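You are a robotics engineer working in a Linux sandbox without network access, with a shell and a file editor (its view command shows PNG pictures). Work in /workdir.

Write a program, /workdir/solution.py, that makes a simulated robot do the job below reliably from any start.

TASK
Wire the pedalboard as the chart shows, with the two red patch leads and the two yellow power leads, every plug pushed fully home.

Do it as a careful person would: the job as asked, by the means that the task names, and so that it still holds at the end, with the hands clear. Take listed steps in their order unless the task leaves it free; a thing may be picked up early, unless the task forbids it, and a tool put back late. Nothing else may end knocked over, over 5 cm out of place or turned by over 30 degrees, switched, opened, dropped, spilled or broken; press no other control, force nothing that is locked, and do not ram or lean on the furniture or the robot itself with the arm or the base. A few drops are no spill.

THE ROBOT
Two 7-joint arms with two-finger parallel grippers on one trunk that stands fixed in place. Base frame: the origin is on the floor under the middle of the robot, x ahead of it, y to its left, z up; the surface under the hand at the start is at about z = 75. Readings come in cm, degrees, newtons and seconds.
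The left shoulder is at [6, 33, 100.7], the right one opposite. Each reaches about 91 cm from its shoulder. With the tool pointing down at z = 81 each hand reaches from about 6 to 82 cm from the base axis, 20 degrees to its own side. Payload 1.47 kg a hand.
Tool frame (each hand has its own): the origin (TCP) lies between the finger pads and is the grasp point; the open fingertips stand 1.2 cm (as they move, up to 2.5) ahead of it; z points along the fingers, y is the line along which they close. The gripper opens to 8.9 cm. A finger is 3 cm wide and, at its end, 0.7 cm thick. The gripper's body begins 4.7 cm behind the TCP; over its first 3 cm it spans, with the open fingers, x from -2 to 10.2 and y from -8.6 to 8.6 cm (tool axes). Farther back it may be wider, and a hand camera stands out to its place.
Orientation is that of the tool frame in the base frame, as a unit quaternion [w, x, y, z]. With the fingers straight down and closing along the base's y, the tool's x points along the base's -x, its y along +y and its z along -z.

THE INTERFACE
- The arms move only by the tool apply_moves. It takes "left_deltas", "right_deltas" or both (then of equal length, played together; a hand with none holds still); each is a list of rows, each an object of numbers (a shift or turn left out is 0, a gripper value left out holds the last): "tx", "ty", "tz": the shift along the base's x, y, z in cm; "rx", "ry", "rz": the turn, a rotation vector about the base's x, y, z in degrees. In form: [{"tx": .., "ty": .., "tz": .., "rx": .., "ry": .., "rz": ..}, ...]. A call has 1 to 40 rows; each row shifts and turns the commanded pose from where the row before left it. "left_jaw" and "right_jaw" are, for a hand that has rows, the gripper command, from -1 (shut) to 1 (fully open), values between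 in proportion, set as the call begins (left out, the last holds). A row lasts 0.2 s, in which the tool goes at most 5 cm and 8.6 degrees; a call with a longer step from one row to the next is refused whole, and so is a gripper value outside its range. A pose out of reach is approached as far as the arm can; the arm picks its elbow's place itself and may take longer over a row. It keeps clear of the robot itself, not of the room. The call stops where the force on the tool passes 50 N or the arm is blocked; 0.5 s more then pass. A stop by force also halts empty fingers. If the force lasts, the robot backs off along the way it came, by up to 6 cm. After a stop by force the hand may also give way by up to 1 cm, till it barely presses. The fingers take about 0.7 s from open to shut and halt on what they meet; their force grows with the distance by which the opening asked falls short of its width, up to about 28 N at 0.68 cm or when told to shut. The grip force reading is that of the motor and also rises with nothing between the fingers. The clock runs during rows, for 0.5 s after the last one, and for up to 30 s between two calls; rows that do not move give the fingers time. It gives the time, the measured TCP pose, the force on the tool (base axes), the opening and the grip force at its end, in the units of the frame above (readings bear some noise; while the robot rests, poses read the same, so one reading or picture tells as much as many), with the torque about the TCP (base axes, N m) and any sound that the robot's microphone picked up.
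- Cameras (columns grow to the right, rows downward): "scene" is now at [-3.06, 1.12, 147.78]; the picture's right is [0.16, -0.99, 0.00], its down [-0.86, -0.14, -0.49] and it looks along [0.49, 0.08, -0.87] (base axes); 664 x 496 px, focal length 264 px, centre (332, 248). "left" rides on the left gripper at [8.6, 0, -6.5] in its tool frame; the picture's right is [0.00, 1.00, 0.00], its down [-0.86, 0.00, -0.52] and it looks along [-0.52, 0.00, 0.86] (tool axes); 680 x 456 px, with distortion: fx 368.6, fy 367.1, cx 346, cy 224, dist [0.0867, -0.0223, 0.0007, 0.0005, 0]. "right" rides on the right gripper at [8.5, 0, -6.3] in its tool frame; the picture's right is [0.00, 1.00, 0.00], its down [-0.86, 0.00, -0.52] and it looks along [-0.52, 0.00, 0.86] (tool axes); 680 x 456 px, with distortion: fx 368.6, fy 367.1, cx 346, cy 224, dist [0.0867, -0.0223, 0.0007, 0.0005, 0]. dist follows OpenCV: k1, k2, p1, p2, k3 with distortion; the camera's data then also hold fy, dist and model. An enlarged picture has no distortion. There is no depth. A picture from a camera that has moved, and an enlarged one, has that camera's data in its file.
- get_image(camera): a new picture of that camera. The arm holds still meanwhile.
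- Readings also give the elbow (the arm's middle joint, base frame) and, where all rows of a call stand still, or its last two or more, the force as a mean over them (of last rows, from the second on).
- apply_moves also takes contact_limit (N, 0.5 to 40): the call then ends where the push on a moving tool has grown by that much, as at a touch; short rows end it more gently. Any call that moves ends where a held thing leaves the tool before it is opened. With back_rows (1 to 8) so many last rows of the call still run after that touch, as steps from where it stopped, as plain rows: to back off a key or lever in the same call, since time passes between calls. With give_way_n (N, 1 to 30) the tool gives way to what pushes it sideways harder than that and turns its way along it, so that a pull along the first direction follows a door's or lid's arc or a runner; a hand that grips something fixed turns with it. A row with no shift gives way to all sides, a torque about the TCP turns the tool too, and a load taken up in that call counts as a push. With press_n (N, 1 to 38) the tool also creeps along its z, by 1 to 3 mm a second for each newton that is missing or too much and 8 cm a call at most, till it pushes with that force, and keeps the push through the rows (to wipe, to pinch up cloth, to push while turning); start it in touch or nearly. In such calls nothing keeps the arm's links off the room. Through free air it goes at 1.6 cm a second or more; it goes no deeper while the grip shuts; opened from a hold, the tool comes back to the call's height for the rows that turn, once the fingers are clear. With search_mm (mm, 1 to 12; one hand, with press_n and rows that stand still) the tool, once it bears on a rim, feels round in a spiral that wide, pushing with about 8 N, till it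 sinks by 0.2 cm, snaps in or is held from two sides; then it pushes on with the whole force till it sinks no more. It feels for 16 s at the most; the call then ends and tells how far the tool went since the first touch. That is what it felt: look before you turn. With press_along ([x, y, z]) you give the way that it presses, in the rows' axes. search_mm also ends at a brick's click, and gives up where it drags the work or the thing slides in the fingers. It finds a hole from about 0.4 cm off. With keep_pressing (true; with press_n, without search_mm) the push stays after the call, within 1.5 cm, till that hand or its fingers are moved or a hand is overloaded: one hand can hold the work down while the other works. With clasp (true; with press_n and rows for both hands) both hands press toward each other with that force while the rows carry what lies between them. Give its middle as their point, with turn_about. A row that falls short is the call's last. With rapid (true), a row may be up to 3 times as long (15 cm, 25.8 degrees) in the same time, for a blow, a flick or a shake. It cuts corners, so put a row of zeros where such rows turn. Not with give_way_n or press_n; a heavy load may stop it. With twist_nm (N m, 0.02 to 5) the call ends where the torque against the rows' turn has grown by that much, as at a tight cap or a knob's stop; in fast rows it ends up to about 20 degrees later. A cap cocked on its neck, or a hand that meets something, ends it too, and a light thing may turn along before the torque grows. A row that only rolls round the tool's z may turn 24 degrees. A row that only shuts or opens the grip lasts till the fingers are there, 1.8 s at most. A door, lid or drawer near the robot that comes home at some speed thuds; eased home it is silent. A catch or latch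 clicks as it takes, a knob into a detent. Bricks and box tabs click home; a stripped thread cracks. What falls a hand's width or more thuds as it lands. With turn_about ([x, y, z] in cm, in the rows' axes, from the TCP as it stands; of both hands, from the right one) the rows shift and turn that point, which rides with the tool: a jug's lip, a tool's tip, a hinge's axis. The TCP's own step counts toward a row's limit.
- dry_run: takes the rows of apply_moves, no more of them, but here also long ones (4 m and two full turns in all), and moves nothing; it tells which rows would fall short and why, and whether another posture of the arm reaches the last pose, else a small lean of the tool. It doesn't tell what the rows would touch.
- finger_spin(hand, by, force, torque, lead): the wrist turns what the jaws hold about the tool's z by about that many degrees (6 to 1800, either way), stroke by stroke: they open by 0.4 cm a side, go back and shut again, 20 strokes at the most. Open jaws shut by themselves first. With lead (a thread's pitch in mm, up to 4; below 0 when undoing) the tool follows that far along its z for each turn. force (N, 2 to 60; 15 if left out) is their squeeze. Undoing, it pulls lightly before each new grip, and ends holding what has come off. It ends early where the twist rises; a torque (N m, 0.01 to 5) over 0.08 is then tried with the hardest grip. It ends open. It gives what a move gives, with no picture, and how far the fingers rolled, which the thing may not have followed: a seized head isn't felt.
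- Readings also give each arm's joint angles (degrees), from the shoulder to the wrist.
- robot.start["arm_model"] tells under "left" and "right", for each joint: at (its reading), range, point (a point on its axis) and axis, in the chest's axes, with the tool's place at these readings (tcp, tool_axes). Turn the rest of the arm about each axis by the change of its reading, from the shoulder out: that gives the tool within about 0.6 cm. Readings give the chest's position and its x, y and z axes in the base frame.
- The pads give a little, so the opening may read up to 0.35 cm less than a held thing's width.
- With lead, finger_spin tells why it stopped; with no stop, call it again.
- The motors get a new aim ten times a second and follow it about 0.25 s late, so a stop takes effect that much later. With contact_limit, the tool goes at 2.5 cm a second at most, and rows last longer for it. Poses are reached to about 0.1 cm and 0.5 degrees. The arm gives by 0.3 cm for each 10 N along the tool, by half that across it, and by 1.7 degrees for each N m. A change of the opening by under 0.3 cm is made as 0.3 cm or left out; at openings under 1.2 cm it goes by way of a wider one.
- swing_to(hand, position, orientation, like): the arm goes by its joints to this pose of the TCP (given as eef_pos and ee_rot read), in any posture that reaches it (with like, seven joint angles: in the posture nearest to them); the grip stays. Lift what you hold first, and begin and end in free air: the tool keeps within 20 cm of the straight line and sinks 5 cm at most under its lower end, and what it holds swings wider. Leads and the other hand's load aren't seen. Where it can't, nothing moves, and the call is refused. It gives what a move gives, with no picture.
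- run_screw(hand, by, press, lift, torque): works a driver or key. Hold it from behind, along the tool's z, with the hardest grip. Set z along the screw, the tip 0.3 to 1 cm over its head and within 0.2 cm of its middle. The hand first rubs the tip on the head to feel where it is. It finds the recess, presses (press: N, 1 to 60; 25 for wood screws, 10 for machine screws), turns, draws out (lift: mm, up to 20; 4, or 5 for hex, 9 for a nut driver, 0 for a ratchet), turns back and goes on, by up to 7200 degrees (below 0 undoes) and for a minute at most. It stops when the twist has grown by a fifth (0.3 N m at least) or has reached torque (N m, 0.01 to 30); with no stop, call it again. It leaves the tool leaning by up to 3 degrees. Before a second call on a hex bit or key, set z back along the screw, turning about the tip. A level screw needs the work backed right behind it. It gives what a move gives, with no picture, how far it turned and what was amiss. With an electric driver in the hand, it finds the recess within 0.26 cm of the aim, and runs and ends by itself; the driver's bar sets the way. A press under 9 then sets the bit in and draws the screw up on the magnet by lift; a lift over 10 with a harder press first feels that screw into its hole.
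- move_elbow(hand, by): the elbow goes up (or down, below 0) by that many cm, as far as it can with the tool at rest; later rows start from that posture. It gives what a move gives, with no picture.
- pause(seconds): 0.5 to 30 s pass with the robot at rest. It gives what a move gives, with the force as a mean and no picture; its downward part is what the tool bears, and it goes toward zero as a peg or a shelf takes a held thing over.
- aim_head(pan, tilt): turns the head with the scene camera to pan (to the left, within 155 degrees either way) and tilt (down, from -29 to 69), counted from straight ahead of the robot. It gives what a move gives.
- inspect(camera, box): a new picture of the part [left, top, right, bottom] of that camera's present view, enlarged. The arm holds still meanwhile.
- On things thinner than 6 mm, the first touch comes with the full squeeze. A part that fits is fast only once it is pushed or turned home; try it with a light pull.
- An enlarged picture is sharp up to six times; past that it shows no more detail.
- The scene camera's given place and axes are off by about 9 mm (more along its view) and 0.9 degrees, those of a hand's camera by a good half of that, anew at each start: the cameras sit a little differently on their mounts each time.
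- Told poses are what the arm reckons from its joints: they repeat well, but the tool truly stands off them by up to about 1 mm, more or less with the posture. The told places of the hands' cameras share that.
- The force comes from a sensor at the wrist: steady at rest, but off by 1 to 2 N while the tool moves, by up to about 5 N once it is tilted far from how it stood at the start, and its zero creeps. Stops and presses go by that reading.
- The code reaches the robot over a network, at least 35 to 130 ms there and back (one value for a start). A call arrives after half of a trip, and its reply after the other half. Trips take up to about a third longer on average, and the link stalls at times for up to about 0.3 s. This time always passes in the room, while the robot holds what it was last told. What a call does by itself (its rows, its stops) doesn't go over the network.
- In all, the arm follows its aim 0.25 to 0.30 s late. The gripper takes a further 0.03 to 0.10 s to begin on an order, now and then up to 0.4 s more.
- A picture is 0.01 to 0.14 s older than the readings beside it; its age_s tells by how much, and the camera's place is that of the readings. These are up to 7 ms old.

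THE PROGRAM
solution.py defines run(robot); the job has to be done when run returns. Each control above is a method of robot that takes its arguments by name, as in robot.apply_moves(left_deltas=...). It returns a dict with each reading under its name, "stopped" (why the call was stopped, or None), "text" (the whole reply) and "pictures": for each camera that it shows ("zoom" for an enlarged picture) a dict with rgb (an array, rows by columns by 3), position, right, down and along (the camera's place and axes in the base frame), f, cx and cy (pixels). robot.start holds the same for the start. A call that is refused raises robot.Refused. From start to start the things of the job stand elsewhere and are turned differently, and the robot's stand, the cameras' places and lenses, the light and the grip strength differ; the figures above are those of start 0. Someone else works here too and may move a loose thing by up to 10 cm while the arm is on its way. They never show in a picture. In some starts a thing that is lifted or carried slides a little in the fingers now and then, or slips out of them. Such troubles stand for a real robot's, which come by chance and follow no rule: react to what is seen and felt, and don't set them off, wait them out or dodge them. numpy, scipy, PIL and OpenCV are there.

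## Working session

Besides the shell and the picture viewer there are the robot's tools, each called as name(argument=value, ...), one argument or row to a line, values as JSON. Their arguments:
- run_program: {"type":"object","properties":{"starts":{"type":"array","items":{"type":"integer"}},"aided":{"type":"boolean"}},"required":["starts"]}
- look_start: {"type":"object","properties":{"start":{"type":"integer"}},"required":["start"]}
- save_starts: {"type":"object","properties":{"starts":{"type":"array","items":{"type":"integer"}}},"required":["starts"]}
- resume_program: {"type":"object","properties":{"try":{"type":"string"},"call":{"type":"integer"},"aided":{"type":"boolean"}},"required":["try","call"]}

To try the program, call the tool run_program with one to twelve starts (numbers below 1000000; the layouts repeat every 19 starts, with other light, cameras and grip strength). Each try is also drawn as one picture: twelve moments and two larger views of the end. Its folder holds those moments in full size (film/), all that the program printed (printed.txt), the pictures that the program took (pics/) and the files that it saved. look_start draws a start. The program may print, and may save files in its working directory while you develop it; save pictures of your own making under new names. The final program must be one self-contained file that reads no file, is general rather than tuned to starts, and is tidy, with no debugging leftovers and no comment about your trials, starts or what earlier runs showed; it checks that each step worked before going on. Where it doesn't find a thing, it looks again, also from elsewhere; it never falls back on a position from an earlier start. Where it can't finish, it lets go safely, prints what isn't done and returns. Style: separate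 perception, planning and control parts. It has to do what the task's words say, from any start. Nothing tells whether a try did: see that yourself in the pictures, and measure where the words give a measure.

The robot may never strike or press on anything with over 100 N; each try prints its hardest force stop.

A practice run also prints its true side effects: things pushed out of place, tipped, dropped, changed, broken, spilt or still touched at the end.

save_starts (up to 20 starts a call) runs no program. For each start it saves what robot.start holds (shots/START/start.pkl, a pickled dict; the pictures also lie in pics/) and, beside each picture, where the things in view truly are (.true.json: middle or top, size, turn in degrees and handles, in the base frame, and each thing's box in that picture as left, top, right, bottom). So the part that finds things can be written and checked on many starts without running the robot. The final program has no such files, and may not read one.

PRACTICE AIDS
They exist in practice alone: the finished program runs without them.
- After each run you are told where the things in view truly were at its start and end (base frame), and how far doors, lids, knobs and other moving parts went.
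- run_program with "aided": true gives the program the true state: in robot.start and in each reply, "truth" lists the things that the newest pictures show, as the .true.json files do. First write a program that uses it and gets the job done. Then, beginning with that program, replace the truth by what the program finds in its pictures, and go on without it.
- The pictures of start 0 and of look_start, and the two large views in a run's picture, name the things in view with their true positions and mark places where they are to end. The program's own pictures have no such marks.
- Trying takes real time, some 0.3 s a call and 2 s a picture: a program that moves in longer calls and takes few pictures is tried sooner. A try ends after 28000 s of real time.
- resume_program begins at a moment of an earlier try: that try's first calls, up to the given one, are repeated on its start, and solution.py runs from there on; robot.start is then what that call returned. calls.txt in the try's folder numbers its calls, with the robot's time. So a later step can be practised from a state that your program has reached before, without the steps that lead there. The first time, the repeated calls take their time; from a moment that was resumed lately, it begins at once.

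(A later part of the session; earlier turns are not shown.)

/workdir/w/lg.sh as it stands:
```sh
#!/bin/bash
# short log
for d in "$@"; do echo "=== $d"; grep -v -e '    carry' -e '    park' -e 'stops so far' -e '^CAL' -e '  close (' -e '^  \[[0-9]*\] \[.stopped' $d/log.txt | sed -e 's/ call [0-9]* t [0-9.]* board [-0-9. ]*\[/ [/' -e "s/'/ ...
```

```bash
cd /workdir && cat build.sh w/sum.sh w/p2.py w/debug.py; ls runs | tail -20
```

```text
#!/bin/bash
cd /workdir; cat src/[a-f]_*.py > solution.py
[ "$1" = final ] || cat w/debug.py >> solution.py
python3 -m py_compile solution.py && wc -l solution.py
#!/bin/bash
# one line a run, and its troubles
for d in "$@"; do echo "== $d $(grep -c '^STEP' $d/log.txt) steps $(W=400 w/lg.sh $d | grep '^SURVEY' | tail -1 | cut -c1-90) $(cat $d/printed.txt)"
grep -e TROUBLE -e REFUSED -e 'False' -e PUTDOWN -e REHANG -e 'dry:' -e thud -e 'held [0-9]* s 0\.[0-3]' -e 'held [0-9]* s -' -e 'since the first' $d/log.txt | grep -v 'TROUBLE 4[0-9] ' | sed 's/the force on the tool changed.*/TOUCH/; s/; the commanded.*//' | cut -c1-130; done
import sys,time; sys.path.insert(0,'/workdir/w')
from lay import *
exec(open('/workdir/src/e_plan.py').read())
np.set_printoptions(precision=1,suppress=True,linewidth=200)
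LINKS=[('fuzz OUT','chorus IN'),('chorus OUT','delay IN'),('chorus DC','supply 9V'),('delay DC','supply 12V')]
def pl(b,p): return p.socket or "(%.0f,%.0f,%d)" % (*b.local(p.neck)[:2], wrap(yaw_of(p.axis) - b.yaw))
def uv(b,p): return "(%.0f,%.0f)"%tuple(b.local(p)[:2])
def how(st): return 'L'*(len(st.way)>4)+'B'*st.grasp.backward
def show(b,st):
    g=st.grasp;w=(pl(b,g.plug) if g.plug else 'pinch'+uv(b,g.pose.position))+('^' if 2.8<g.pose.position[2]-b.table<4 else '')
    to='+'.join(st.sockets.values()) if st.sockets else uv(b,st.way[-1].position)
    if not st.sockets: to="TOW"+uv(b,st.way[1].position)
    if st.sockets and len(st.sockets)==2: to=to[:5]+how(st)
    return f"{g.lead.kind.colour[0]}{w}>{to}{' @'+uv(b,st.spot) if st.spot is not None else ''} {g.hand[0]}{g.pose.yaw:.0f}/{g.opening:.1f}{'%+.1f'%g.ahead if g.ahead else ''} c{st.cost:.1f}"
def loads(f):
    d=pickle.load(open(f,'rb'))
    for p in d['pics']: p['rgb']=cv2.imdecode(p['rgb'],1)
    b=Board(*d['board']);K={'red':JACK,'yellow':POWER}
    known=[Lead(K[l[0][0]],[Plug(K[c],n,a,s) for c,n,a,s in l],None) for l in d['known'] if l]
    return [View(p,d['mount']) for p in d['pics']],b,known,d
def distinct(b,steps,n):
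    out=[];seen=set()
    for x in steps:
        k=show(b,x).rsplit(' ',2)[0]
        if k not in seen: seen.add(k);out.append(show(b,x))
        if len(out)==n: break
    return ' | '.join(out)
if __name__=='__main__':
  for f in sys.argv[1:] or range(19):
    if str(f).isdigit(): V,b=layout(int(f));known=[]
    else: V,b,known,d=loads(f)
    t0=time.time();s=survey_table(V,b,known);t1=time.time()
    st=next_steps(s,LINKS,[],[])
    print(str(f)[-20:],'%.1f %.1f'%(t1-t0,time.time()-t1),distinct(b,st,3))


# ---------------- practice-only logging ----------------
import pickle as _pk, time as _time
np.set_printoptions(precision=2, suppress=True, linewidth=220)
_log = open("log.txt", "w"); _S = {"n": 0, "h": 0, "t0": _time.time()}
def L(*a): print(*a, file=_log, flush=True)
def _enc(p):
    p = dict(p); p["rgb"] = cv2.imencode(".png", p["rgb"])[1]; return p
def _wrap(owner, name, after=None, before=None):
    f = getattr(owner, name) if owner else globals()[name]
    def g(*a, **k):
        if before: before(*a, **k)
        r = f(*a, **k)
        if after: after(r, *a, **k)
        return r
    setattr(owner, name, g) if owner else globals().__setitem__(name, g)
def _loc(p): return _S["job"].eyes.board.local(p)
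def _pl(p): return p.socket or "(%.1f,%.1f,%d)" % (*_loc(p.neck)[:2], wrap(yaw_of(p.axis) - _S["job"].eyes.board.yaw))
def _survey(s, views, board, known, proud=None):
    _S["n"] += 1; _S["survey"] = s
    t = s.table; im = np.zeros(t.points.shape, np.float32); best = np.zeros(t.points.shape[:2])
    for v in views:
        m = v.margin(t.points); c = v.sample(t.points); c *= 95 / max(np.median(c[m > 0]), 60); im[m > best] = c[m > best]; best = np.maximum(best, m)
    im = np.ascontiguousarray(np.clip(im, 0, 255).astype(np.uint8)[:, ::-1])
    def px(P):
        c = t.cells(P); return np.stack([im.shape[1] - 1 - c[..., 1], c[..., 0]], -1).round().astype(np.int32)
    for k, l in enumerate(s.leads):
        col = [(0, 255, 255), (255, 255, 255), (0, 120, 255), (255, 0, 255), (0, 255, 0), (0, 0, 0)][k % 6]
        for q in px(l.cable)[::2]: cv2.circle(im, tuple(map(int, q)), 1, col, -1)
        for p in l.plugs: cv2.line(im, tuple(map(int, px(p.neck))), tuple(map(int, px(p.tip))), col, 1)
    cv2.putText(im, "%d" % _S["n"], (5, 30), 0, 1, (255, 255, 255), 2)
    cv2.imwrite("sv%02d.jpg" % _S["n"], im[:, :, ::-1])
    _pk.dump(dict(pics=[_enc(v.picture) for v in views], mount=_S["job"].eyes.mounts[_S["cam"]], board=(board.x, board.y, board.table, board.yaw),
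                  known=[[(p.kind.colour, p.neck, p.axis, p.socket) for p in l.plugs] for l in known], truth=_S.get("truth")), open("sv%02d.pkl" % _S["n"], "wb"))
    L("SURVEY" if _S["cam"] == "scene" else "HANDVIEW", _S["n"], "call", _S["calls"], "t", _S["job"].arms.reading["t"], "board %.2f %.2f %.2f" % (board.x, board.y, board.yaw), [l.kind.colour[0] + ":" + "-".join(map(_pl, l.plugs)) for l in s.leads],
      {k: v if v is None else round(float(v), 2) for k, v in s.proud.items()})
_wrap(None, "survey_table", _survey)
def _uv(p): return "(%.1f,%.1f)" % tuple(_loc(p)[:2])
def _gr(g): return (_pl(g.plug) if g.plug else "pinch" + _uv(g.pose.position)) + ("^" if 2.8 < g.pose.position[2] - _S["job"].eyes.board.table < 4 else "") + " %s %d/%.1f" % (g.hand, g.pose.yaw, g.opening) + (" AHEAD%.1f" % g.ahead if g.ahead else "")
def _step(self, survey, st):
    two = st.sockets and len(st.sockets) == 2; b = survey.board
    L("STEP", st.grasp.lead.kind.colour[0], _gr(st.grasp), "->", "+".join(st.sockets.values()) if st.sockets else "TOW " + _uv(st.way[1].position),
      "HANG" + "LOW" * (len(st.way) > 4) + "BACK" * st.grasp.backward + " w%d" % winding(st.grasp.lead, st.grasp.plug) if two else "",
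      "@" + _uv(st.spot) if st.spot is not None else "", "RESEAT" if not st.way else "", "c%.1f" % st.cost)
_wrap(Job, "carry_out", before=_step)
_hp = hanging_plug
def hanging_plug(views, place):
    t0 = _time.process_time(); r = _hp(views, place); _S["g"] = _S.get("g", 0) + 1
    T = [t for t in _S.get("truth") or [] if t["name"] == "power plug" and np.linalg.norm(place - t["centre"]) < 12]
    true = np.array(T[0]["centre"]) + 1.1 * UP if T else None
    L("  hang", _S["g"], r and r.neck - place, "err", r.at(1.1) - true + 1.1 * UP if r and T else None, "ax", r and r.axis[:2], "true", true - place if T else None, T and T[0].get("tilt"), "%.1fs" % (_time.process_time() - t0))
    _pk.dump(dict(pics=[_enc(v.picture) for v in views], mounts=_S["job"].eyes.mounts, hand=_S["catcher"], place=place, true=true), open("hang%02d.pkl" % _S["g"], "wb"))
    return Plug(POWER, true, -UP) if T and FALLBACK and not (r and np.linalg.norm(r.neck - true) < 0.6) else r
FALLBACK = False
_wrap(Hands, "catch", lambda r, self, hand, place: L("  caught", self.holds(hand), self.arms.width(hand), *[self.arms.reading[h + "_joint angles"] for h in (hand, OTHER[hand])]), lambda self, hand, place: _S.__setitem__("catcher", hand))
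def _inhand(pose, e, T):
    T = [t for t in T or [] if t["name"].endswith("plug")]
    if not T: return None, ""
    w = pose.place(e); c = (w.tip + w.tail) / 2; best = min(T, key=lambda t: np.linalg.norm(c - t["centre"]))
    return best, "truth-prior %s tilt %s yaw %.0f" % ((np.array(best["centre"]) - c) @ pose.axes, best.get("tilt"), wrap(best["yaw"] + 90 - yaw_of(w.axis)))
def _held(r, view, offset, pose, e):
    _S["h"] += 1; eyes = _S["job"].eyes; best, tr = _inhand(pose, r[0], _S.get("truth")); b = eyes.board; hand = _S["hand"]
    L("  held", _S["h"], "s %.2f dtip" % r[1], (r[0].tip - e.tip)[::2] * [np.sign(e.axis[0]), -1], "pitch %.1f" % np.degrees(np.arcsin(-r[0].axis[2])), "off", offset.round(), "w", eyes.arms.width(hand), tr)
    _pk.dump(dict(hand=hand, side=_enc(view.picture), mounts=eyes.mounts, offset=offset, board=(b.x, b.y, b.table, b.yaw),
                  pose=(pose.position, pose.yaw, pose.tilt, pose.lean), e=(e.kind.colour, e.neck, e.axis), truth=best), open("held%02d.pkl" % _S["h"], "wb"))
_wrap(None, "held_plug", _held)
def _close(r, view, board, plug): L("  close", r and _pl(r))
_wrap(None, "close_look", _close)
_wrap(Hands, "plug_in", before=lambda self, hand, socket: _S.__setitem__("hand", hand))
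def _pre_push(self, hand, socket): _S["push"] = (hand, self.held[hand], socket, self.arms.force(hand), [])
def _post_push(r, self, hand, socket):
    tr = _S.pop("push")[-1]
    L("  push", socket, r, socket in self.snapped, "n", len(tr), "peak %.1f" % max(x[3] for x in tr), "end(u,v,h)", np.array(tr[-1][:3]), "|", " ".join("%.2f:%.0f/%.0f" % (-x[0], x[3], x[4]) for x in tr if x[3] > 2 or x[4] > 2))
_wrap(Hands, "push_home", _post_push, _pre_push)
def _post_pull(r, self, hand, socket):
    L("  pull", " ".join("%.2f:%.0f/%.0f" % (-x[0], x[3], x[4]) for x in _S.pop("push")[-1]))
_wrap(Hands, "unplug", _post_pull, _pre_push)
_wrap(Arms, "park", lambda r, self, hand: L("    park", hand, self.reading[hand + "_elbow"], self.reading[hand + "_joint angles"]))
class _Spy:
    def __init__(s, r): s.r = r; s.start = r.start; s.Refused = r.Refused; _S["calls"] = 0
    def __getattr__(s, name):
        def call(**k):
            _S["calls"] += 1
            try: r = getattr(s.r, name)(**k)
            except s.Refused as e: L("  REFUSED", name, str(e)[:200]); raise
            if name == "swing_to": L("  swing", k["hand"])
            if r.get("truth") and r.get("pictures"): _S["truth"] = r["truth"]
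            extra = [l for l in r["text"].split("\n") if not l.startswith(("t:", "left", "right", "chest", "head"))]
            if name == "dry_run":
                if "every row" not in r["text"]: L("  dry:", r["text"][:200].replace("\n", " "))
            elif name == "apply_moves":
                if extra and extra != ["heard: snap"]: L("  [%d]" % _S["calls"], extra)
                if "push" in _S:
                    hand, held, socket, f0, tr = _S["push"]; a = _S["job"].arms; a.reading = r; b = _S["job"].eyes.board
                    f = a.force(hand) - f0; tip = b.local(a.pose(hand).place(held).tip) - b.local(b.socket(socket)); pu = -f @ b.inward
                    tr.append((*tip, pu, np.linalg.norm(f + pu * b.inward)))
            return r
        return call
_wrap(Hands, "hang", before=lambda self, hand, place: np.linalg.norm(self.arms.pose(hand).position - hanging_pose(self.eyes.board, hand, self.held[hand]).position) > 0.5 and L("  REHANG", hand, [self.arms.width(h) for h in HANDS]))
_wrap(Hands, "sticks", lambda r, *a: L("  STICKS", r))
_wrap(Job, "put_down", before=lambda self, s, l, w, which: which and L("  PUTDOWN", which, [self.arms.width(h) for h in which]))
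_wrap(Hands, "let_go", before=lambda *a: ("push" in _S and L("  trace", " ".join("%.2f:%.0f/%.0f" % (-x[0], x[3], x[4]) for x in _S.pop("push")[-1]))))
_wrap(Job, "__init__", lambda r, self, robot: _S.__setitem__("job", self))
_wrap(Trouble, "__init__", before=lambda self, *a: L("  TROUBLE", _S["calls"], *a))
_wrap(Eyes, "calibrate", lambda r, self, *a: (L("CAL table %.2f" % self.board.table, *self.mounts.values()), _pk.dump(self.mounts, open("mounts.pkl", "wb"))))
_wrap(Eyes, "glance", before=lambda self, camera, *a: _S.__setitem__("cam", camera))
_wrap(Eyes, "survey", before=lambda self, known: _S.__setitem__("cam", "scene"))
_run = run
def run(robot):
    _run(_Spy(robot)); L("END real %.0f s" % (_time.time() - _S["t0"]))

045_start116
045_start135
045_start154
045_start173
045_start2
045_start21
045_start40
045_start59
045_start78
045_start97
046_start116
046_start135
046_start154
046_start173
046_start2
046_start21
046_start40
046_start59
046_start78
046_start97
```

```bash
cd /workdir && sed -n 318,382p src/e_plan.py
```

```text
def start_pose(board, grasp):
    """Where a hand's way begins: on the table, or before the socket that it has drawn from."""
    way_out = bool(grasp.socket) * (STAND_OFF + grasp.lead.kind.shaft)
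    return grasp.pose.shifted(-way_out * board.inward)


# ---- steps that wire a lead ----

def winding(lead, plug):
    """How far a lead turns in all, from its other end to this plug's tip (left is positive)."""
    path = np.r_[lead.cable_from(plug)[::-1], [plug.tip]]
    return wrap(np.diff(yaw_of(np.diff(path, axis=0)))).sum()


def aimings(survey, lead, plug, socket):
    """The grasps that can bring a plug before a socket, each with the pose there and a cost."""
    for grasp in plug_grasps(survey, lead, plug):
        aimed = aimed_pose(survey.board, grasp.hand, plug_in_hand(plug, grasp.pose), socket)
        effort = strain(grasp.hand, aimed.shifted(survey.board.inward * (STAND_OFF + 2)))
        if effort < 1.3:
            yield grasp, aimed, (grasp.cost + 3 * grasp.backward + 3 * effort ** 2
                                 + 0.1 * abs(aimed.lean) + gap(plug.neck, aimed.position) / 15)


def finishes(survey, lead, plug, socket):
    """The ways to put in the loose plug of a lead whose other end is in."""
    for grasp, aimed, cost in aimings(survey, lead, plug, socket):
        twisted = abs(winding(lead, plug) + aimed.yaw - grasp.pose.yaw) > 360
        way = way_between(survey.board, grasp.pose, aimed)
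        yield Step(grasp, way, cost + 3 * twisted, {grasp.hand: socket})


def landing_cost(survey, lead, socket, curl):
    """How bad the place is that a short lead's free plug swings to when the other one goes in.

    `curl` is the side to which the cable then bends away from the socket.
    """
    board, things, place = survey.board, clutter(survey, lead), SOCKETS[socket][0]
    rests = [board.at(12.4 + u, place + 13.6 * curl + v) for u in (-1, 0, 1) for v in (-1, 0, 1)]
    room = np.array([[finger_room(things, rest, board.yaw + 72 * curl, 2.4, board.table + tips)
                      for tips in (LOW_TIPS, HIGH_TIPS)] for rest in rests])
    cable = board.at(np.linspace(17, 13, 4), place + np.linspace(2, 11, 4) * curl)
    return (ramp(room, 0.4, -0.6).mean(0) @ (6, 12)
            + 7 * ramp(nearest_gap(cable, loose_plugs(survey, lead)).min(), 3.2, 1.8))


def layings(survey, lead, plug, socket, mate):
    """The ways to begin a short lead: hang it up, let its free plug down aside, and plug it in."""
    board, turning, costs = survey.board, winding(lead, plug), {}
    for curl in (1, -1):
        crossed = curl * (SOCKETS[mate][0] - SOCKETS[socket][0]) < 0
        costs[curl] = (landing_cost(survey, lead, socket, curl) + 2.5 * crossed
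                       + 12 * ramp(curl * turning, 0, -120))
    for (grasp, aimed, cost), curl in itertools.product(aimings(survey, lead, plug, socket), costs):
        spot = board.at(12.0, SOCKETS[socket][0] + 19 * curl)
        top = replace(aimed, position=spot + 9.0 * board.inward + 32.5 * UP)
        way = [hover_pose(board, start_pose(board, grasp), 24.0), top, top.shifted(-4 * UP),
               aimed.shifted(3 * UP), aimed]
        yield Step(grasp, way, cost + costs[curl] + 3 * strain(grasp.hand, top) ** 2,
                   {grasp.hand: socket}, spot)


def lifted_pose(board, pose):
```

```bash
cd /workdir && ls runs/043_start306 runs/043_start306/film runs/043_start306/pics | head -120; cat runs/043_start306/printed.txt; cat w/diag6.py
```

```text
runs/043_start306:
calls.txt
film
film.png
pics
printed.txt
solution.py

runs/043_start306/film:
00_0s.png
01_19s.png
02_39s.png
03_69s.png
04_96s.png
05_152s.png
06_182s.png
07_234s.png
08_308s.png
09_390s.png
10_490s.png
11_583s.png

runs/043_start306/pics:
000_left.json
000_left.png
000_right.json
000_right.png
000_scene.json
000_scene.png
004_scene.json
004_scene.png
005_zoom.json
005_zoom.png
006_zoom.json
006_zoom.png
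007_zoom.json
007_zoom.png
010_left.json
010_left.png
012_left.json
012_left.png
015_left.json
015_left.png
017_left.json
017_left.png
019_left.json
019_left.png
022_left.json
022_left.png
026_right.json
026_right.png
028_right.json
028_right.png
031_right.json
031_right.png
033_right.json
033_right.png
035_right.json
035_right.png
038_right.json
038_right.png
040_zoom.json
040_zoom.png
041_zoom.json
041_zoom.png
042_zoom.json
042_zoom.png
044_zoom.json
044_zoom.png
045_zoom.json
045_zoom.png
061_zoom.json
061_zoom.png
063_zoom.json
063_zoom.png
064_zoom.json
064_zoom.png
069_left.json
069_left.png
080_zoom.json
080_zoom.png
109_zoom.json
109_zoom.png
110_zoom.json
110_zoom.png
111_zoom.json
111_zoom.png
116_left.json
116_left.png
125_zoom.json
125_zoom.png
157_zoom.json
157_zoom.png
158_zoom.json
158_zoom.png
159_zoom.json
159_zoom.png
163_right.json
163_right.png
173_zoom.json
173_zoom.png
201_zoom.json
201_zoom.png
202_zoom.json
202_zoom.png
203_zoom.json
203_zoom.png
208_right.json
208_right.png
216_zoom.json
216_zoom.png
247_zoom.json
247_zoom.png
248_zoom.json
248_zoom.png
249_zoom.json
249_zoom.png
253_left.json
253_left.png
266_right.json
Not done: no lead joins delay DC and supply 12V

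# ---- diagnostic: lay the right red lead further aside, finish it, hang a yellow lead ----
import zlib
def run(robot):
    robot = _Spy(robot); job = Job(robot); job.prepare(); arms, hands, eyes = job.arms, job.hands, job.eyes
    code = zlib.crc32(robot.start["pictures"]["scene"]["rgb"].tobytes())
    su, aside = ((12, 22), (12, 24), (10.5, 22), (10.5, 24), (12, 26))[code % 5]
    L("VARIANT u", su, "aside", aside)
    s = job.look_round(); b = s.board
    lead = min((l for l in s.leads if l.kind is JACK), key=lambda l: b.local(l.cable.mean(0))[1])
    plug = max(lead.plugs, key=lambda p: b.local(p.neck)[0])
    st = min((x for x in layings(s, lead, plug, "delay IN", "chorus OUT") if b.local(x.spot)[1] < -5), key=lambda x: x.cost)
    shift = b.at(su, -2.4 - aside) - st.spot
    st.spot = st.spot + shift; st.way[1:3] = [p.shifted(shift) for p in st.way[1:3]]
    plug_in = Hands.plug_in
    def shot(name): cv2.imwrite(name, eyes.zoom_on("scene", (0, 30), (-30, 12), (0, 6)).rgb[:, :, ::-1])
    def spy(self, hand, socket):
        shot("standoff.jpg"); Hands.plug_in = plug_in; return plug_in(self, hand, socket)
    Hands.plug_in = spy
    with suppress(*job.troubles): job.carry_out(s, st)
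    s = job.look_round()
    job.links = [l for l in job.links if "delay IN" in l]; job.advance(s)
    s = job.look_round()
    steps = [x for x in next_steps(s, [("chorus DC", "supply 9V"), ("delay DC", "supply 12V")], [], []) if x.sockets and job.feasible(x.grasp, x.way)]
    st = steps[0]; _step(job, s, st)
    with suppress(*job.troubles):
        hands.take(st.grasp); L("  z", arms.pose(st.grasp.hand).position[2] - FINGER_REACH - b.table, arms.force(st.grasp.hand))
        cv2.imwrite("took.jpg", eyes.look(st.grasp.hand).rgb[:, :, ::-1])
        arms.carry({st.grasp.hand: st.way}); arms.reading = robot.pause(seconds=5.0)
    shot("hung.jpg")
    L("END real %.0f s" % (_time.time() - _S["t0"]))
```

View /workdir/runs/043_start306/film.png

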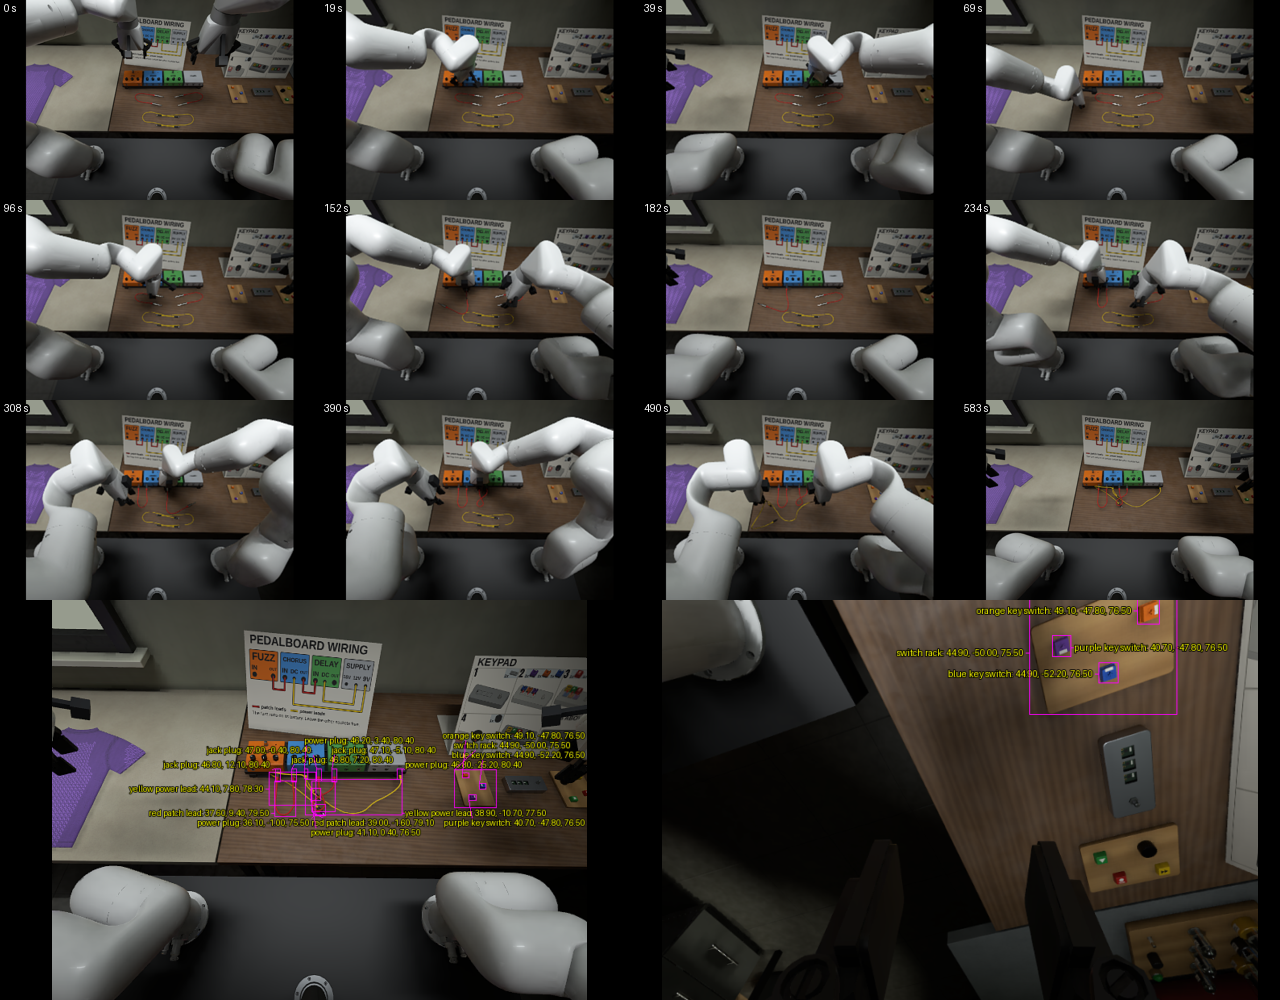

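```bash
cd /workdir && ls runs/043_start306/pics/*.png | tail -50 | xargs -n1 basename | tr '\n' ' '; cat w/tile.py; w/sum.sh runs/046_* | cut -c1-220; grep -h -e '^STEP' -e VARIANT runs/046_*/log.txt | cut -c1-150
```

```text
033_right.png 035_right.png 038_right.png 040_zoom.png 041_zoom.png 042_zoom.png 044_zoom.png 045_zoom.png 061_zoom.png 063_zoom.png 064_zoom.png 069_left.png 080_zoom.png 109_zoom.png 110_zoom.png 111_zoom.png 116_left.png 125_zoom.png 157_zoom.png 158_zoom.png 159_zoom.png 163_right.png 173_zoom.png 201_zoom.png 202_zoom.png 203_zoom.png 208_right.png 216_zoom.png 247_zoom.png 248_zoom.png 249_zoom.png 253_left.png 266_right.png 267_zoom.png 269_right.png 270_zoom.png 277_zoom.png 299_zoom.png 317_zoom.png 318_zoom.png 319_zoom.png 320_zoom.png 322_zoom.png 323_zoom.png 324_zoom.png 325_zoom.png 326_zoom.png 327_zoom.png 328_zoom.png 329_zoom.png import sys, cv2, numpy as np
# usage: tile.py out cols scale files...
out,cols,sc=sys.argv[1],int(sys.argv[2]),float(sys.argv[3])
ims=[]
for f in sys.argv[4:]:
    im=cv2.imread(f)
    im=cv2.resize(im,None,fx=sc,fy=sc,interpolation=cv2.INTER_AREA if sc<1 else cv2.INTER_CUBIC)
    cv2.putText(im,'/'.join(f.split('/')[-3::2]),(3,12),0,0.4,(0,255,255),1)
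    ims.append(im)
H=max(i.shape[0] for i in ims);W=max(i.shape[1] for i in ims)
rows=(len(ims)+cols-1)//cols
o=np.zeros((rows*H,cols*W,3),np.uint8)
for k,i in enumerate(ims): o[k//cols*H:k//cols*H+i.shape[0],k%cols*W:k%cols*W+i.shape[1]]=i
cv2.imwrite(out,o)
== runs/046_start116 3 steps SURVEY 4 [R2 r:(4.7,5.4,-103)-(10.5,6.7,-101), y:(24.2,1.5,89)-(18.2,1.2,88), y:(19.1,-6.1 
  TROUBLE 172 stopped in row 12 (right hand): TOUCH
== runs/046_start135 3 steps SURVEY 4 [R2 r:(4.7,5.4,-103)-(10.5,6.7,-102), y:(20.2,-5.7,-109)-(25.0,-5.7,-96), y:(24.2 
  TROUBLE 169 stopped in row 11 (right hand): TOUCH
== runs/046_start154 3 steps SURVEY 4 [R2 r:(4.6,5.4,-101)-(10.5,6.6,-102), y:(24.2,1.4,89)-(18.2,1.1,88), y:(19.0,-6.1 
  TROUBLE 166 stopped in row 12 (right hand): TOUCH
  [171] ['heard: thud, thud']
== runs/046_start173 3 steps SURVEY 4 [R2 r:(4.7,5.3,-103)-(10.5,6.7,-102), y:(24.2,1.4,88)-(18.2,1.1,89), y:(19.0,-6.1 
  TROUBLE 169 stopped in row 12 (right hand): TOUCH
  [174] ['heard: thud']
== runs/046_start2 3 steps SURVEY 4 [R2 r:(4.7,5.4,-104)-(10.5,6.7,-102), y:(20.9,-5.4,-117)-(25.0,-5.6,-96), y:(24.2 
  TROUBLE 172 stopped in row 11 (right hand): TOUCH
== runs/046_start21 3 steps SURVEY 4 [R2 r:(4.7,5.4,-103)-(10.5,6.7,-102), y:(20.4,-5.7,-111)-(25.0,-5.7,-96), y:(24.2 
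  TROUBLE 169 stopped in row 12 (right hand): TOUCH
  TROUBLE 172 the fingers shut to 0.0 cm
== runs/046_start40 3 steps SURVEY 4 [R2 r:(10.5,6.7,-101)-(4.6,5.4,-103), y:(24.2,1.5,89)-(18.2,1.2,88), y:(19.0,-6.1 
  TROUBLE 173 stopped in row 12 (right hand): TOUCH
== runs/046_start59 3 steps SURVEY 4 [R2 r:(4.7,5.4,-103)-(10.5,6.7,-101), y:(18.1,1.1,88)-(24.1,1.4,89), y:(25.0,-5.6 
  TROUBLE 166 stopped in row 13 (right hand): TOUCH
== runs/046_start78 3 steps SURVEY 4 [r:delay IN-(12.4,-14.8,-71), r:(4.7,5.4,-103)-(10.6,6.7,-104), y:(24.2,1.5,88)-( 
  TROUBLE 60 stopped in row 2 (right hand): the held thing left the tool
  PUTDOWN ['right'] [0.0]
  TROUBLE 146 stopped in row 11 (right hand): TOUCH
  [151] ['heard: thud']
== runs/046_start97 3 steps SURVEY 4 [R2 r:(4.6,5.4,-103)-(10.5,6.7,-103), y:(24.2,1.4,88)-(18.2,1.1,89), y:(19.0,-6.1 
  TROUBLE 171 stopped in row 12 (left hand): TOUCH
VARIANT u 12 aside 24
STEP r (10.4,-14.5,107) right 108/2.8 -> delay IN  @(12.0,-26.4)  c3.7
STEP r (12.1,-15.4,-72) right -71/2.8 -> chorus OUT    c1.2
STEP y (18.2,1.2,88) right 89/2.1 AHEAD6.0 -> delay DC+supply 12V HANG w179 @(19.0,-0.8)  c24.9
VARIANT u 10.5 aside 22
STEP r (10.4,-14.5,106) right 107/2.8 -> delay IN  @(10.5,-24.4)  c3.7
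STEP r (11.8,-14.4,-66) right -65/2.8 -> chorus OUT    c1.2
STEP y (18.3,1.1,89) right 90/2.1 AHEAD6.0 -> delay DC+supply 12V HANG w182 @(19.0,-0.8)  c21.6
VARIANT u 12 aside 26
STEP r (10.4,-14.5,106) right 108/2.8 -> delay IN  @(12.0,-28.4)  c3.8
STEP r (12.2,-15.1,-72) right -70/2.8 -> chorus OUT    c1.2
STEP y (18.2,1.1,88) right 90/2.1 AHEAD6.0 -> delay DC+supply 12V HANG w181 @(19.0,-0.8)  c22.3
VARIANT u 12 aside 26
STEP r (10.4,-14.5,106) right 107/2.8 -> delay IN  @(12.0,-28.4)  c3.7
STEP r (12.2,-14.9,-72) right -70/2.8 -> chorus OUT    c1.2
STEP y (18.2,1.1,89) right 90/2.1 AHEAD6.0 -> delay DC+supply 12V HANG w180 @(19.0,-0.9)  c21.9
VARIANT u 10.5 aside 22
STEP r (10.4,-14.4,106) right 107/2.8 -> delay IN  @(10.5,-24.4)  c3.9
STEP r (11.7,-15.1,-68) right -67/2.8 -> chorus OUT    c1.2
STEP y (18.3,1.1,86) right 88/2.1 AHEAD4.0 -> delay DC+supply 12V HANG w181 @(19.0,-0.8)  c22.0
VARIANT u 12 aside 22
STEP r (10.4,-14.5,106) right 107/2.8 -> delay IN  @(12.0,-24.4)  c3.6
STEP r (12.4,-14.9,-71) right -70/2.8 -> chorus OUT    c1.2
STEP y (18.2,1.1,88) right 89/2.1 AHEAD6.0 -> delay DC+supply 12V HANG w181 @(19.0,-0.8)  c21.9
VARIANT u 10.5 aside 22
STEP r (10.4,-14.5,106) right 108/2.8 -> delay IN  @(10.5,-24.4)  c3.8
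STEP r (11.8,-15.1,-67) right -66/2.8 -> chorus OUT    c1.2
STEP y (18.2,1.2,88) right 90/2.1 AHEAD6.0 -> delay DC+supply 12V HANG w180 @(19.0,-0.8)  c23.3
VARIANT u 10.5 aside 22
STEP r (10.4,-14.5,106) right 107/2.8 -> delay IN  @(10.5,-24.4)  c4.0
STEP r (11.6,-15.0,-68) right -67/2.8 -> chorus OUT    c1.2
STEP y (18.1,1.1,88) right 90/2.1 AHEAD6.0 -> delay DC+supply 12V HANG w179 @(19.0,-0.8)  c22.3
VARIANT u 12 aside 22
STEP r (10.4,-14.5,106) right 107/2.8 -> delay IN  @(12.0,-24.4)  c3.8
STEP r (10.5,-14.5,106) right 107/2.8 -> delay IN  @(12.0,-21.4)  c3.8
STEP y (18.2,1.1,89) right 90/2.1 AHEAD6.0 -> delay DC+supply 12V HANG w182 @(19.0,-0.9)  c47.0
VARIANT u 10.5 aside 24
STEP r (10.4,-14.5,106) right 107/2.8 -> delay IN  @(10.5,-26.4)  c3.7
STEP r (11.7,-14.1,-65) right -64/2.8 -> chorus OUT    c1.2
STEP y (19.0,-6.1,-96) left -95/2.1 AHEAD6.0 -> delay DC+supply 12V HANG w-182 @(18.8,7.2)  c28.4
```

```bash
cd /workdir && python3 w/tile.py /tmp/a.png 2 1.0 runs/043_start306/pics/{247,267,270,327}_zoom.png runs/043_start306/pics/{253_left,266_right}.png; sed -n 240,280p runs/043_start306/calls.txt | cut -c1-160
```

```text
240 504.5 s apply_moves
241 504.6 s inspect
242 506.9 s apply_moves
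243 507.9 s apply_moves
244 508.9 s apply_moves
245 509.6 s apply_moves
246 510.4 s apply_moves
247 511.2 s apply_moves
248 512.0 s apply_moves
249 512.7 s apply_moves
250 513.5 s apply_moves
251 514.3 s apply_moves
252 515.0 s apply_moves
253 516.8 s apply_moves
254 519.0 s apply_moves
255 520.6 s apply_moves
256 523.8 s apply_moves
257 527.4 s apply_moves
258 529.0 s swing_to
259 542.4 s apply_moves
260 547.8 s apply_moves
261 547.8 s inspect
262 549.3 s apply_moves
263 550.3 s apply_moves
264 551.1 s apply_moves
265 551.9 s apply_moves
266 552.6 s apply_moves
267 553.4 s apply_moves
268 554.2 s apply_moves
269 554.9 s apply_moves
270 555.7 s apply_moves
271 556.5 s apply_moves
272 557.2 s apply_moves
273 559.5 s apply_moves
274 561.6 s apply_moves
275 563.2 s apply_moves
276 566.4 s apply_moves
277 569.1 s apply_moves
278 574.7 s apply_moves
279 574.8 s inspect
280 574.8 s inspect
```

View /tmp/a.png

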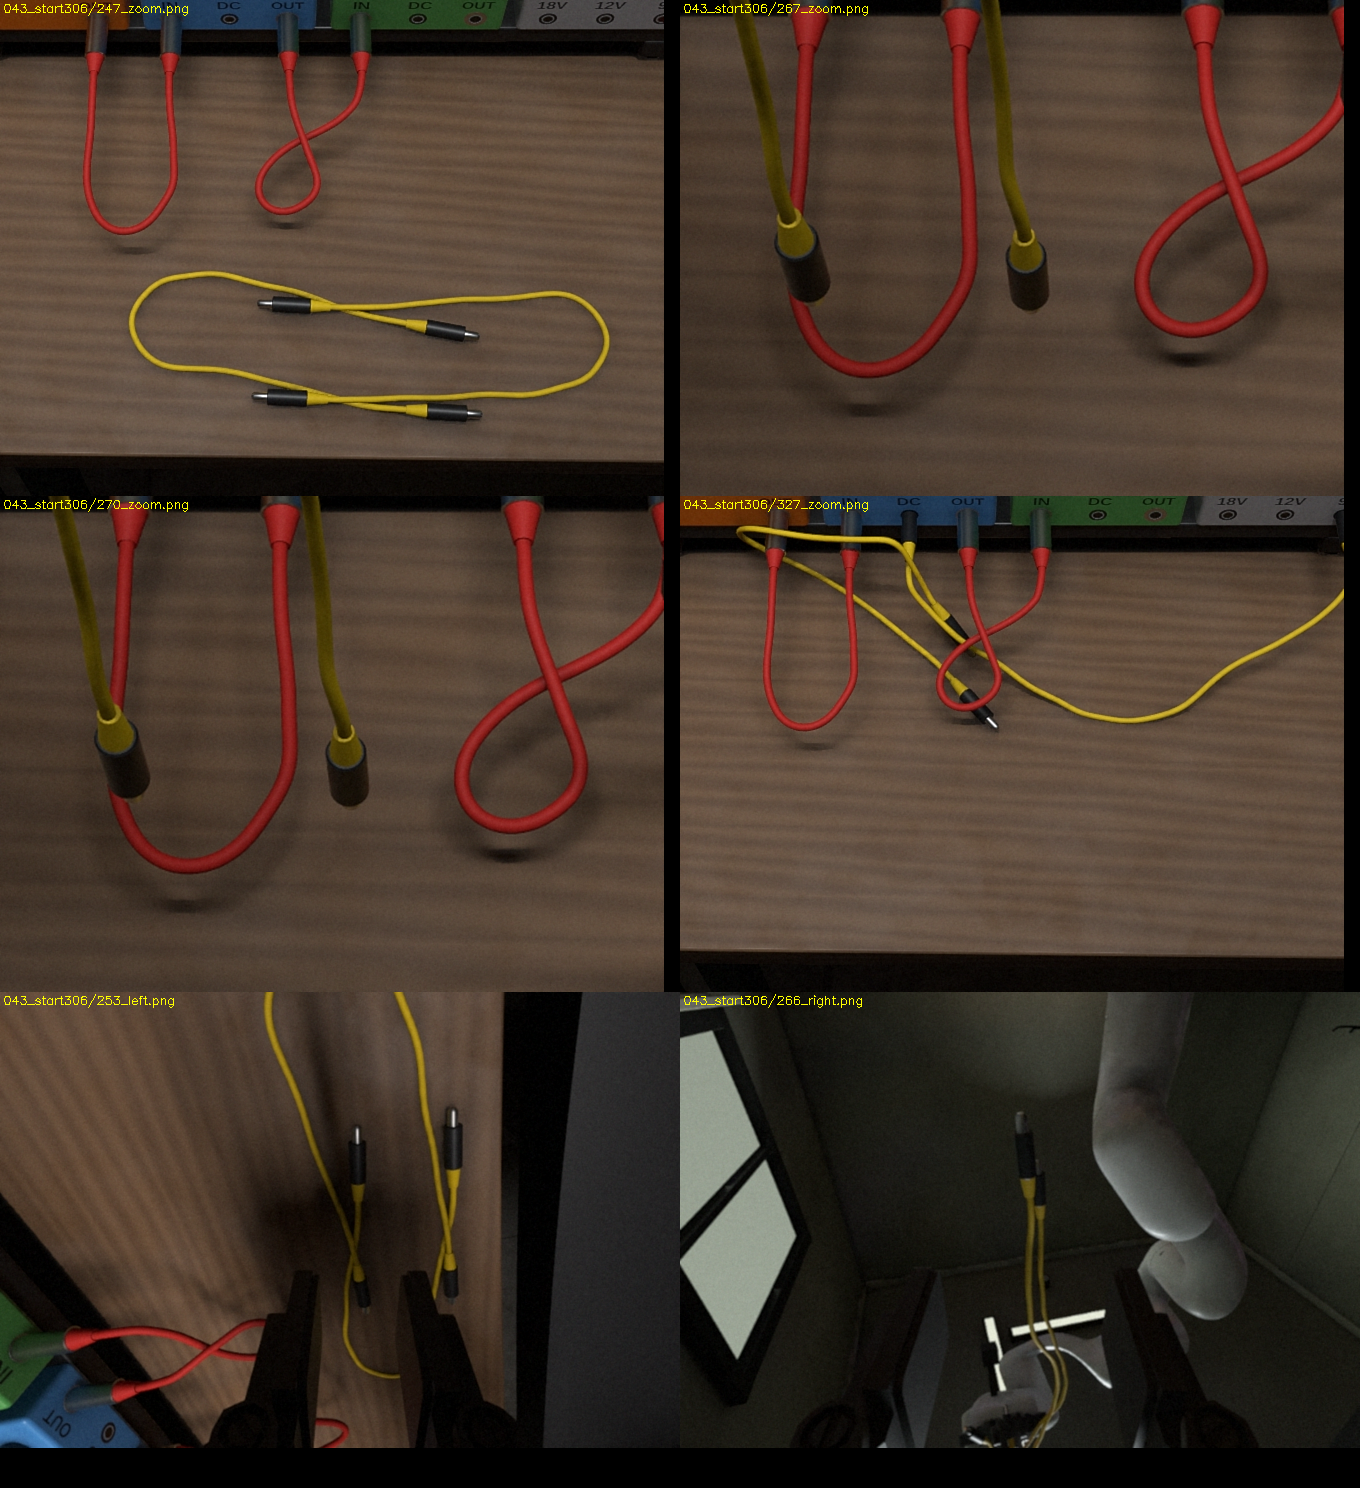

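```bash
cd /workdir && python3 - <<'E'
import cv2,numpy as np
a=cv2.imread('runs/043_start306/pics/266_right.png');b=cv2.imread('runs/043_start306/pics/269_right.png')
f=lambda i:cv2.resize((255*(i[330:456,250:420]/255.)**0.55).astype(np.uint8),None,fx=4,fy=4,interpolation=cv2.INTER_CUBIC)
c=cv2.imread('runs/043_start306/pics/277_zoom.png');d=cv2.imread('runs/043_start306/film/10_490s.png');print(d.shape)
d=cv2.resize(d[150:340,170:425],(680,504),interpolation=cv2.INTER_CUBIC)
cv2.imwrite('/tmp/a.png',np.vstack([np.hstack([f(a),f(b)]),np.hstack([cv2.resize(c,(680,504)),d])]))
E
sed -n 195,240p runs/043_start306/calls.txt | cut -c1-160 | tr '\n' ';'
```

```text
(400, 640, 3)
195 385.1 s apply_moves;196 385.9 s apply_moves;197 386.7 s apply_moves;198 387.4 s apply_moves;199 388.2 s apply_moves;200 389.0 s apply_moves;201 389.8 s apply_moves;202 390.5 s apply_moves;203 391.3 s apply_moves;204 392.1 s apply_moves;205 392.8 s apply_moves;206 393.6 s apply_moves;207 395.4 s apply_moves;208 397.6 s apply_moves;209 399.1 s apply_moves;210 402.3 s apply_moves;211 406.2 s apply_moves;212 411.8 s apply_moves;213 411.8 s inspect;214 411.9 s inspect;215 411.9 s inspect;216 414.3 s dry_run;217 415.7 s apply_moves;218 419.7 s apply_moves;219 419.7 s get_image;220 421.1 s apply_moves;221 423.9 s apply_moves;222 424.9 s apply_moves;223 428.4 s apply_moves;224 432.0 s apply_moves;225 433.3 s apply_moves;226 455.0 s apply_moves;227 458.8 s apply_moves;228 463.9 s apply_moves;229 465.3 s apply_moves;230 467.7 s apply_moves;231 467.7 s get_image;232 467.8 s inspect;233 470.9 s pause;234 470.9 s get_image;235 471.0 s inspect;236 472.5 s apply_moves;237 473.9 s apply_moves;238 475.7 s apply_moves;239 490.2 s apply_moves;240 504.5 s apply_moves;
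```

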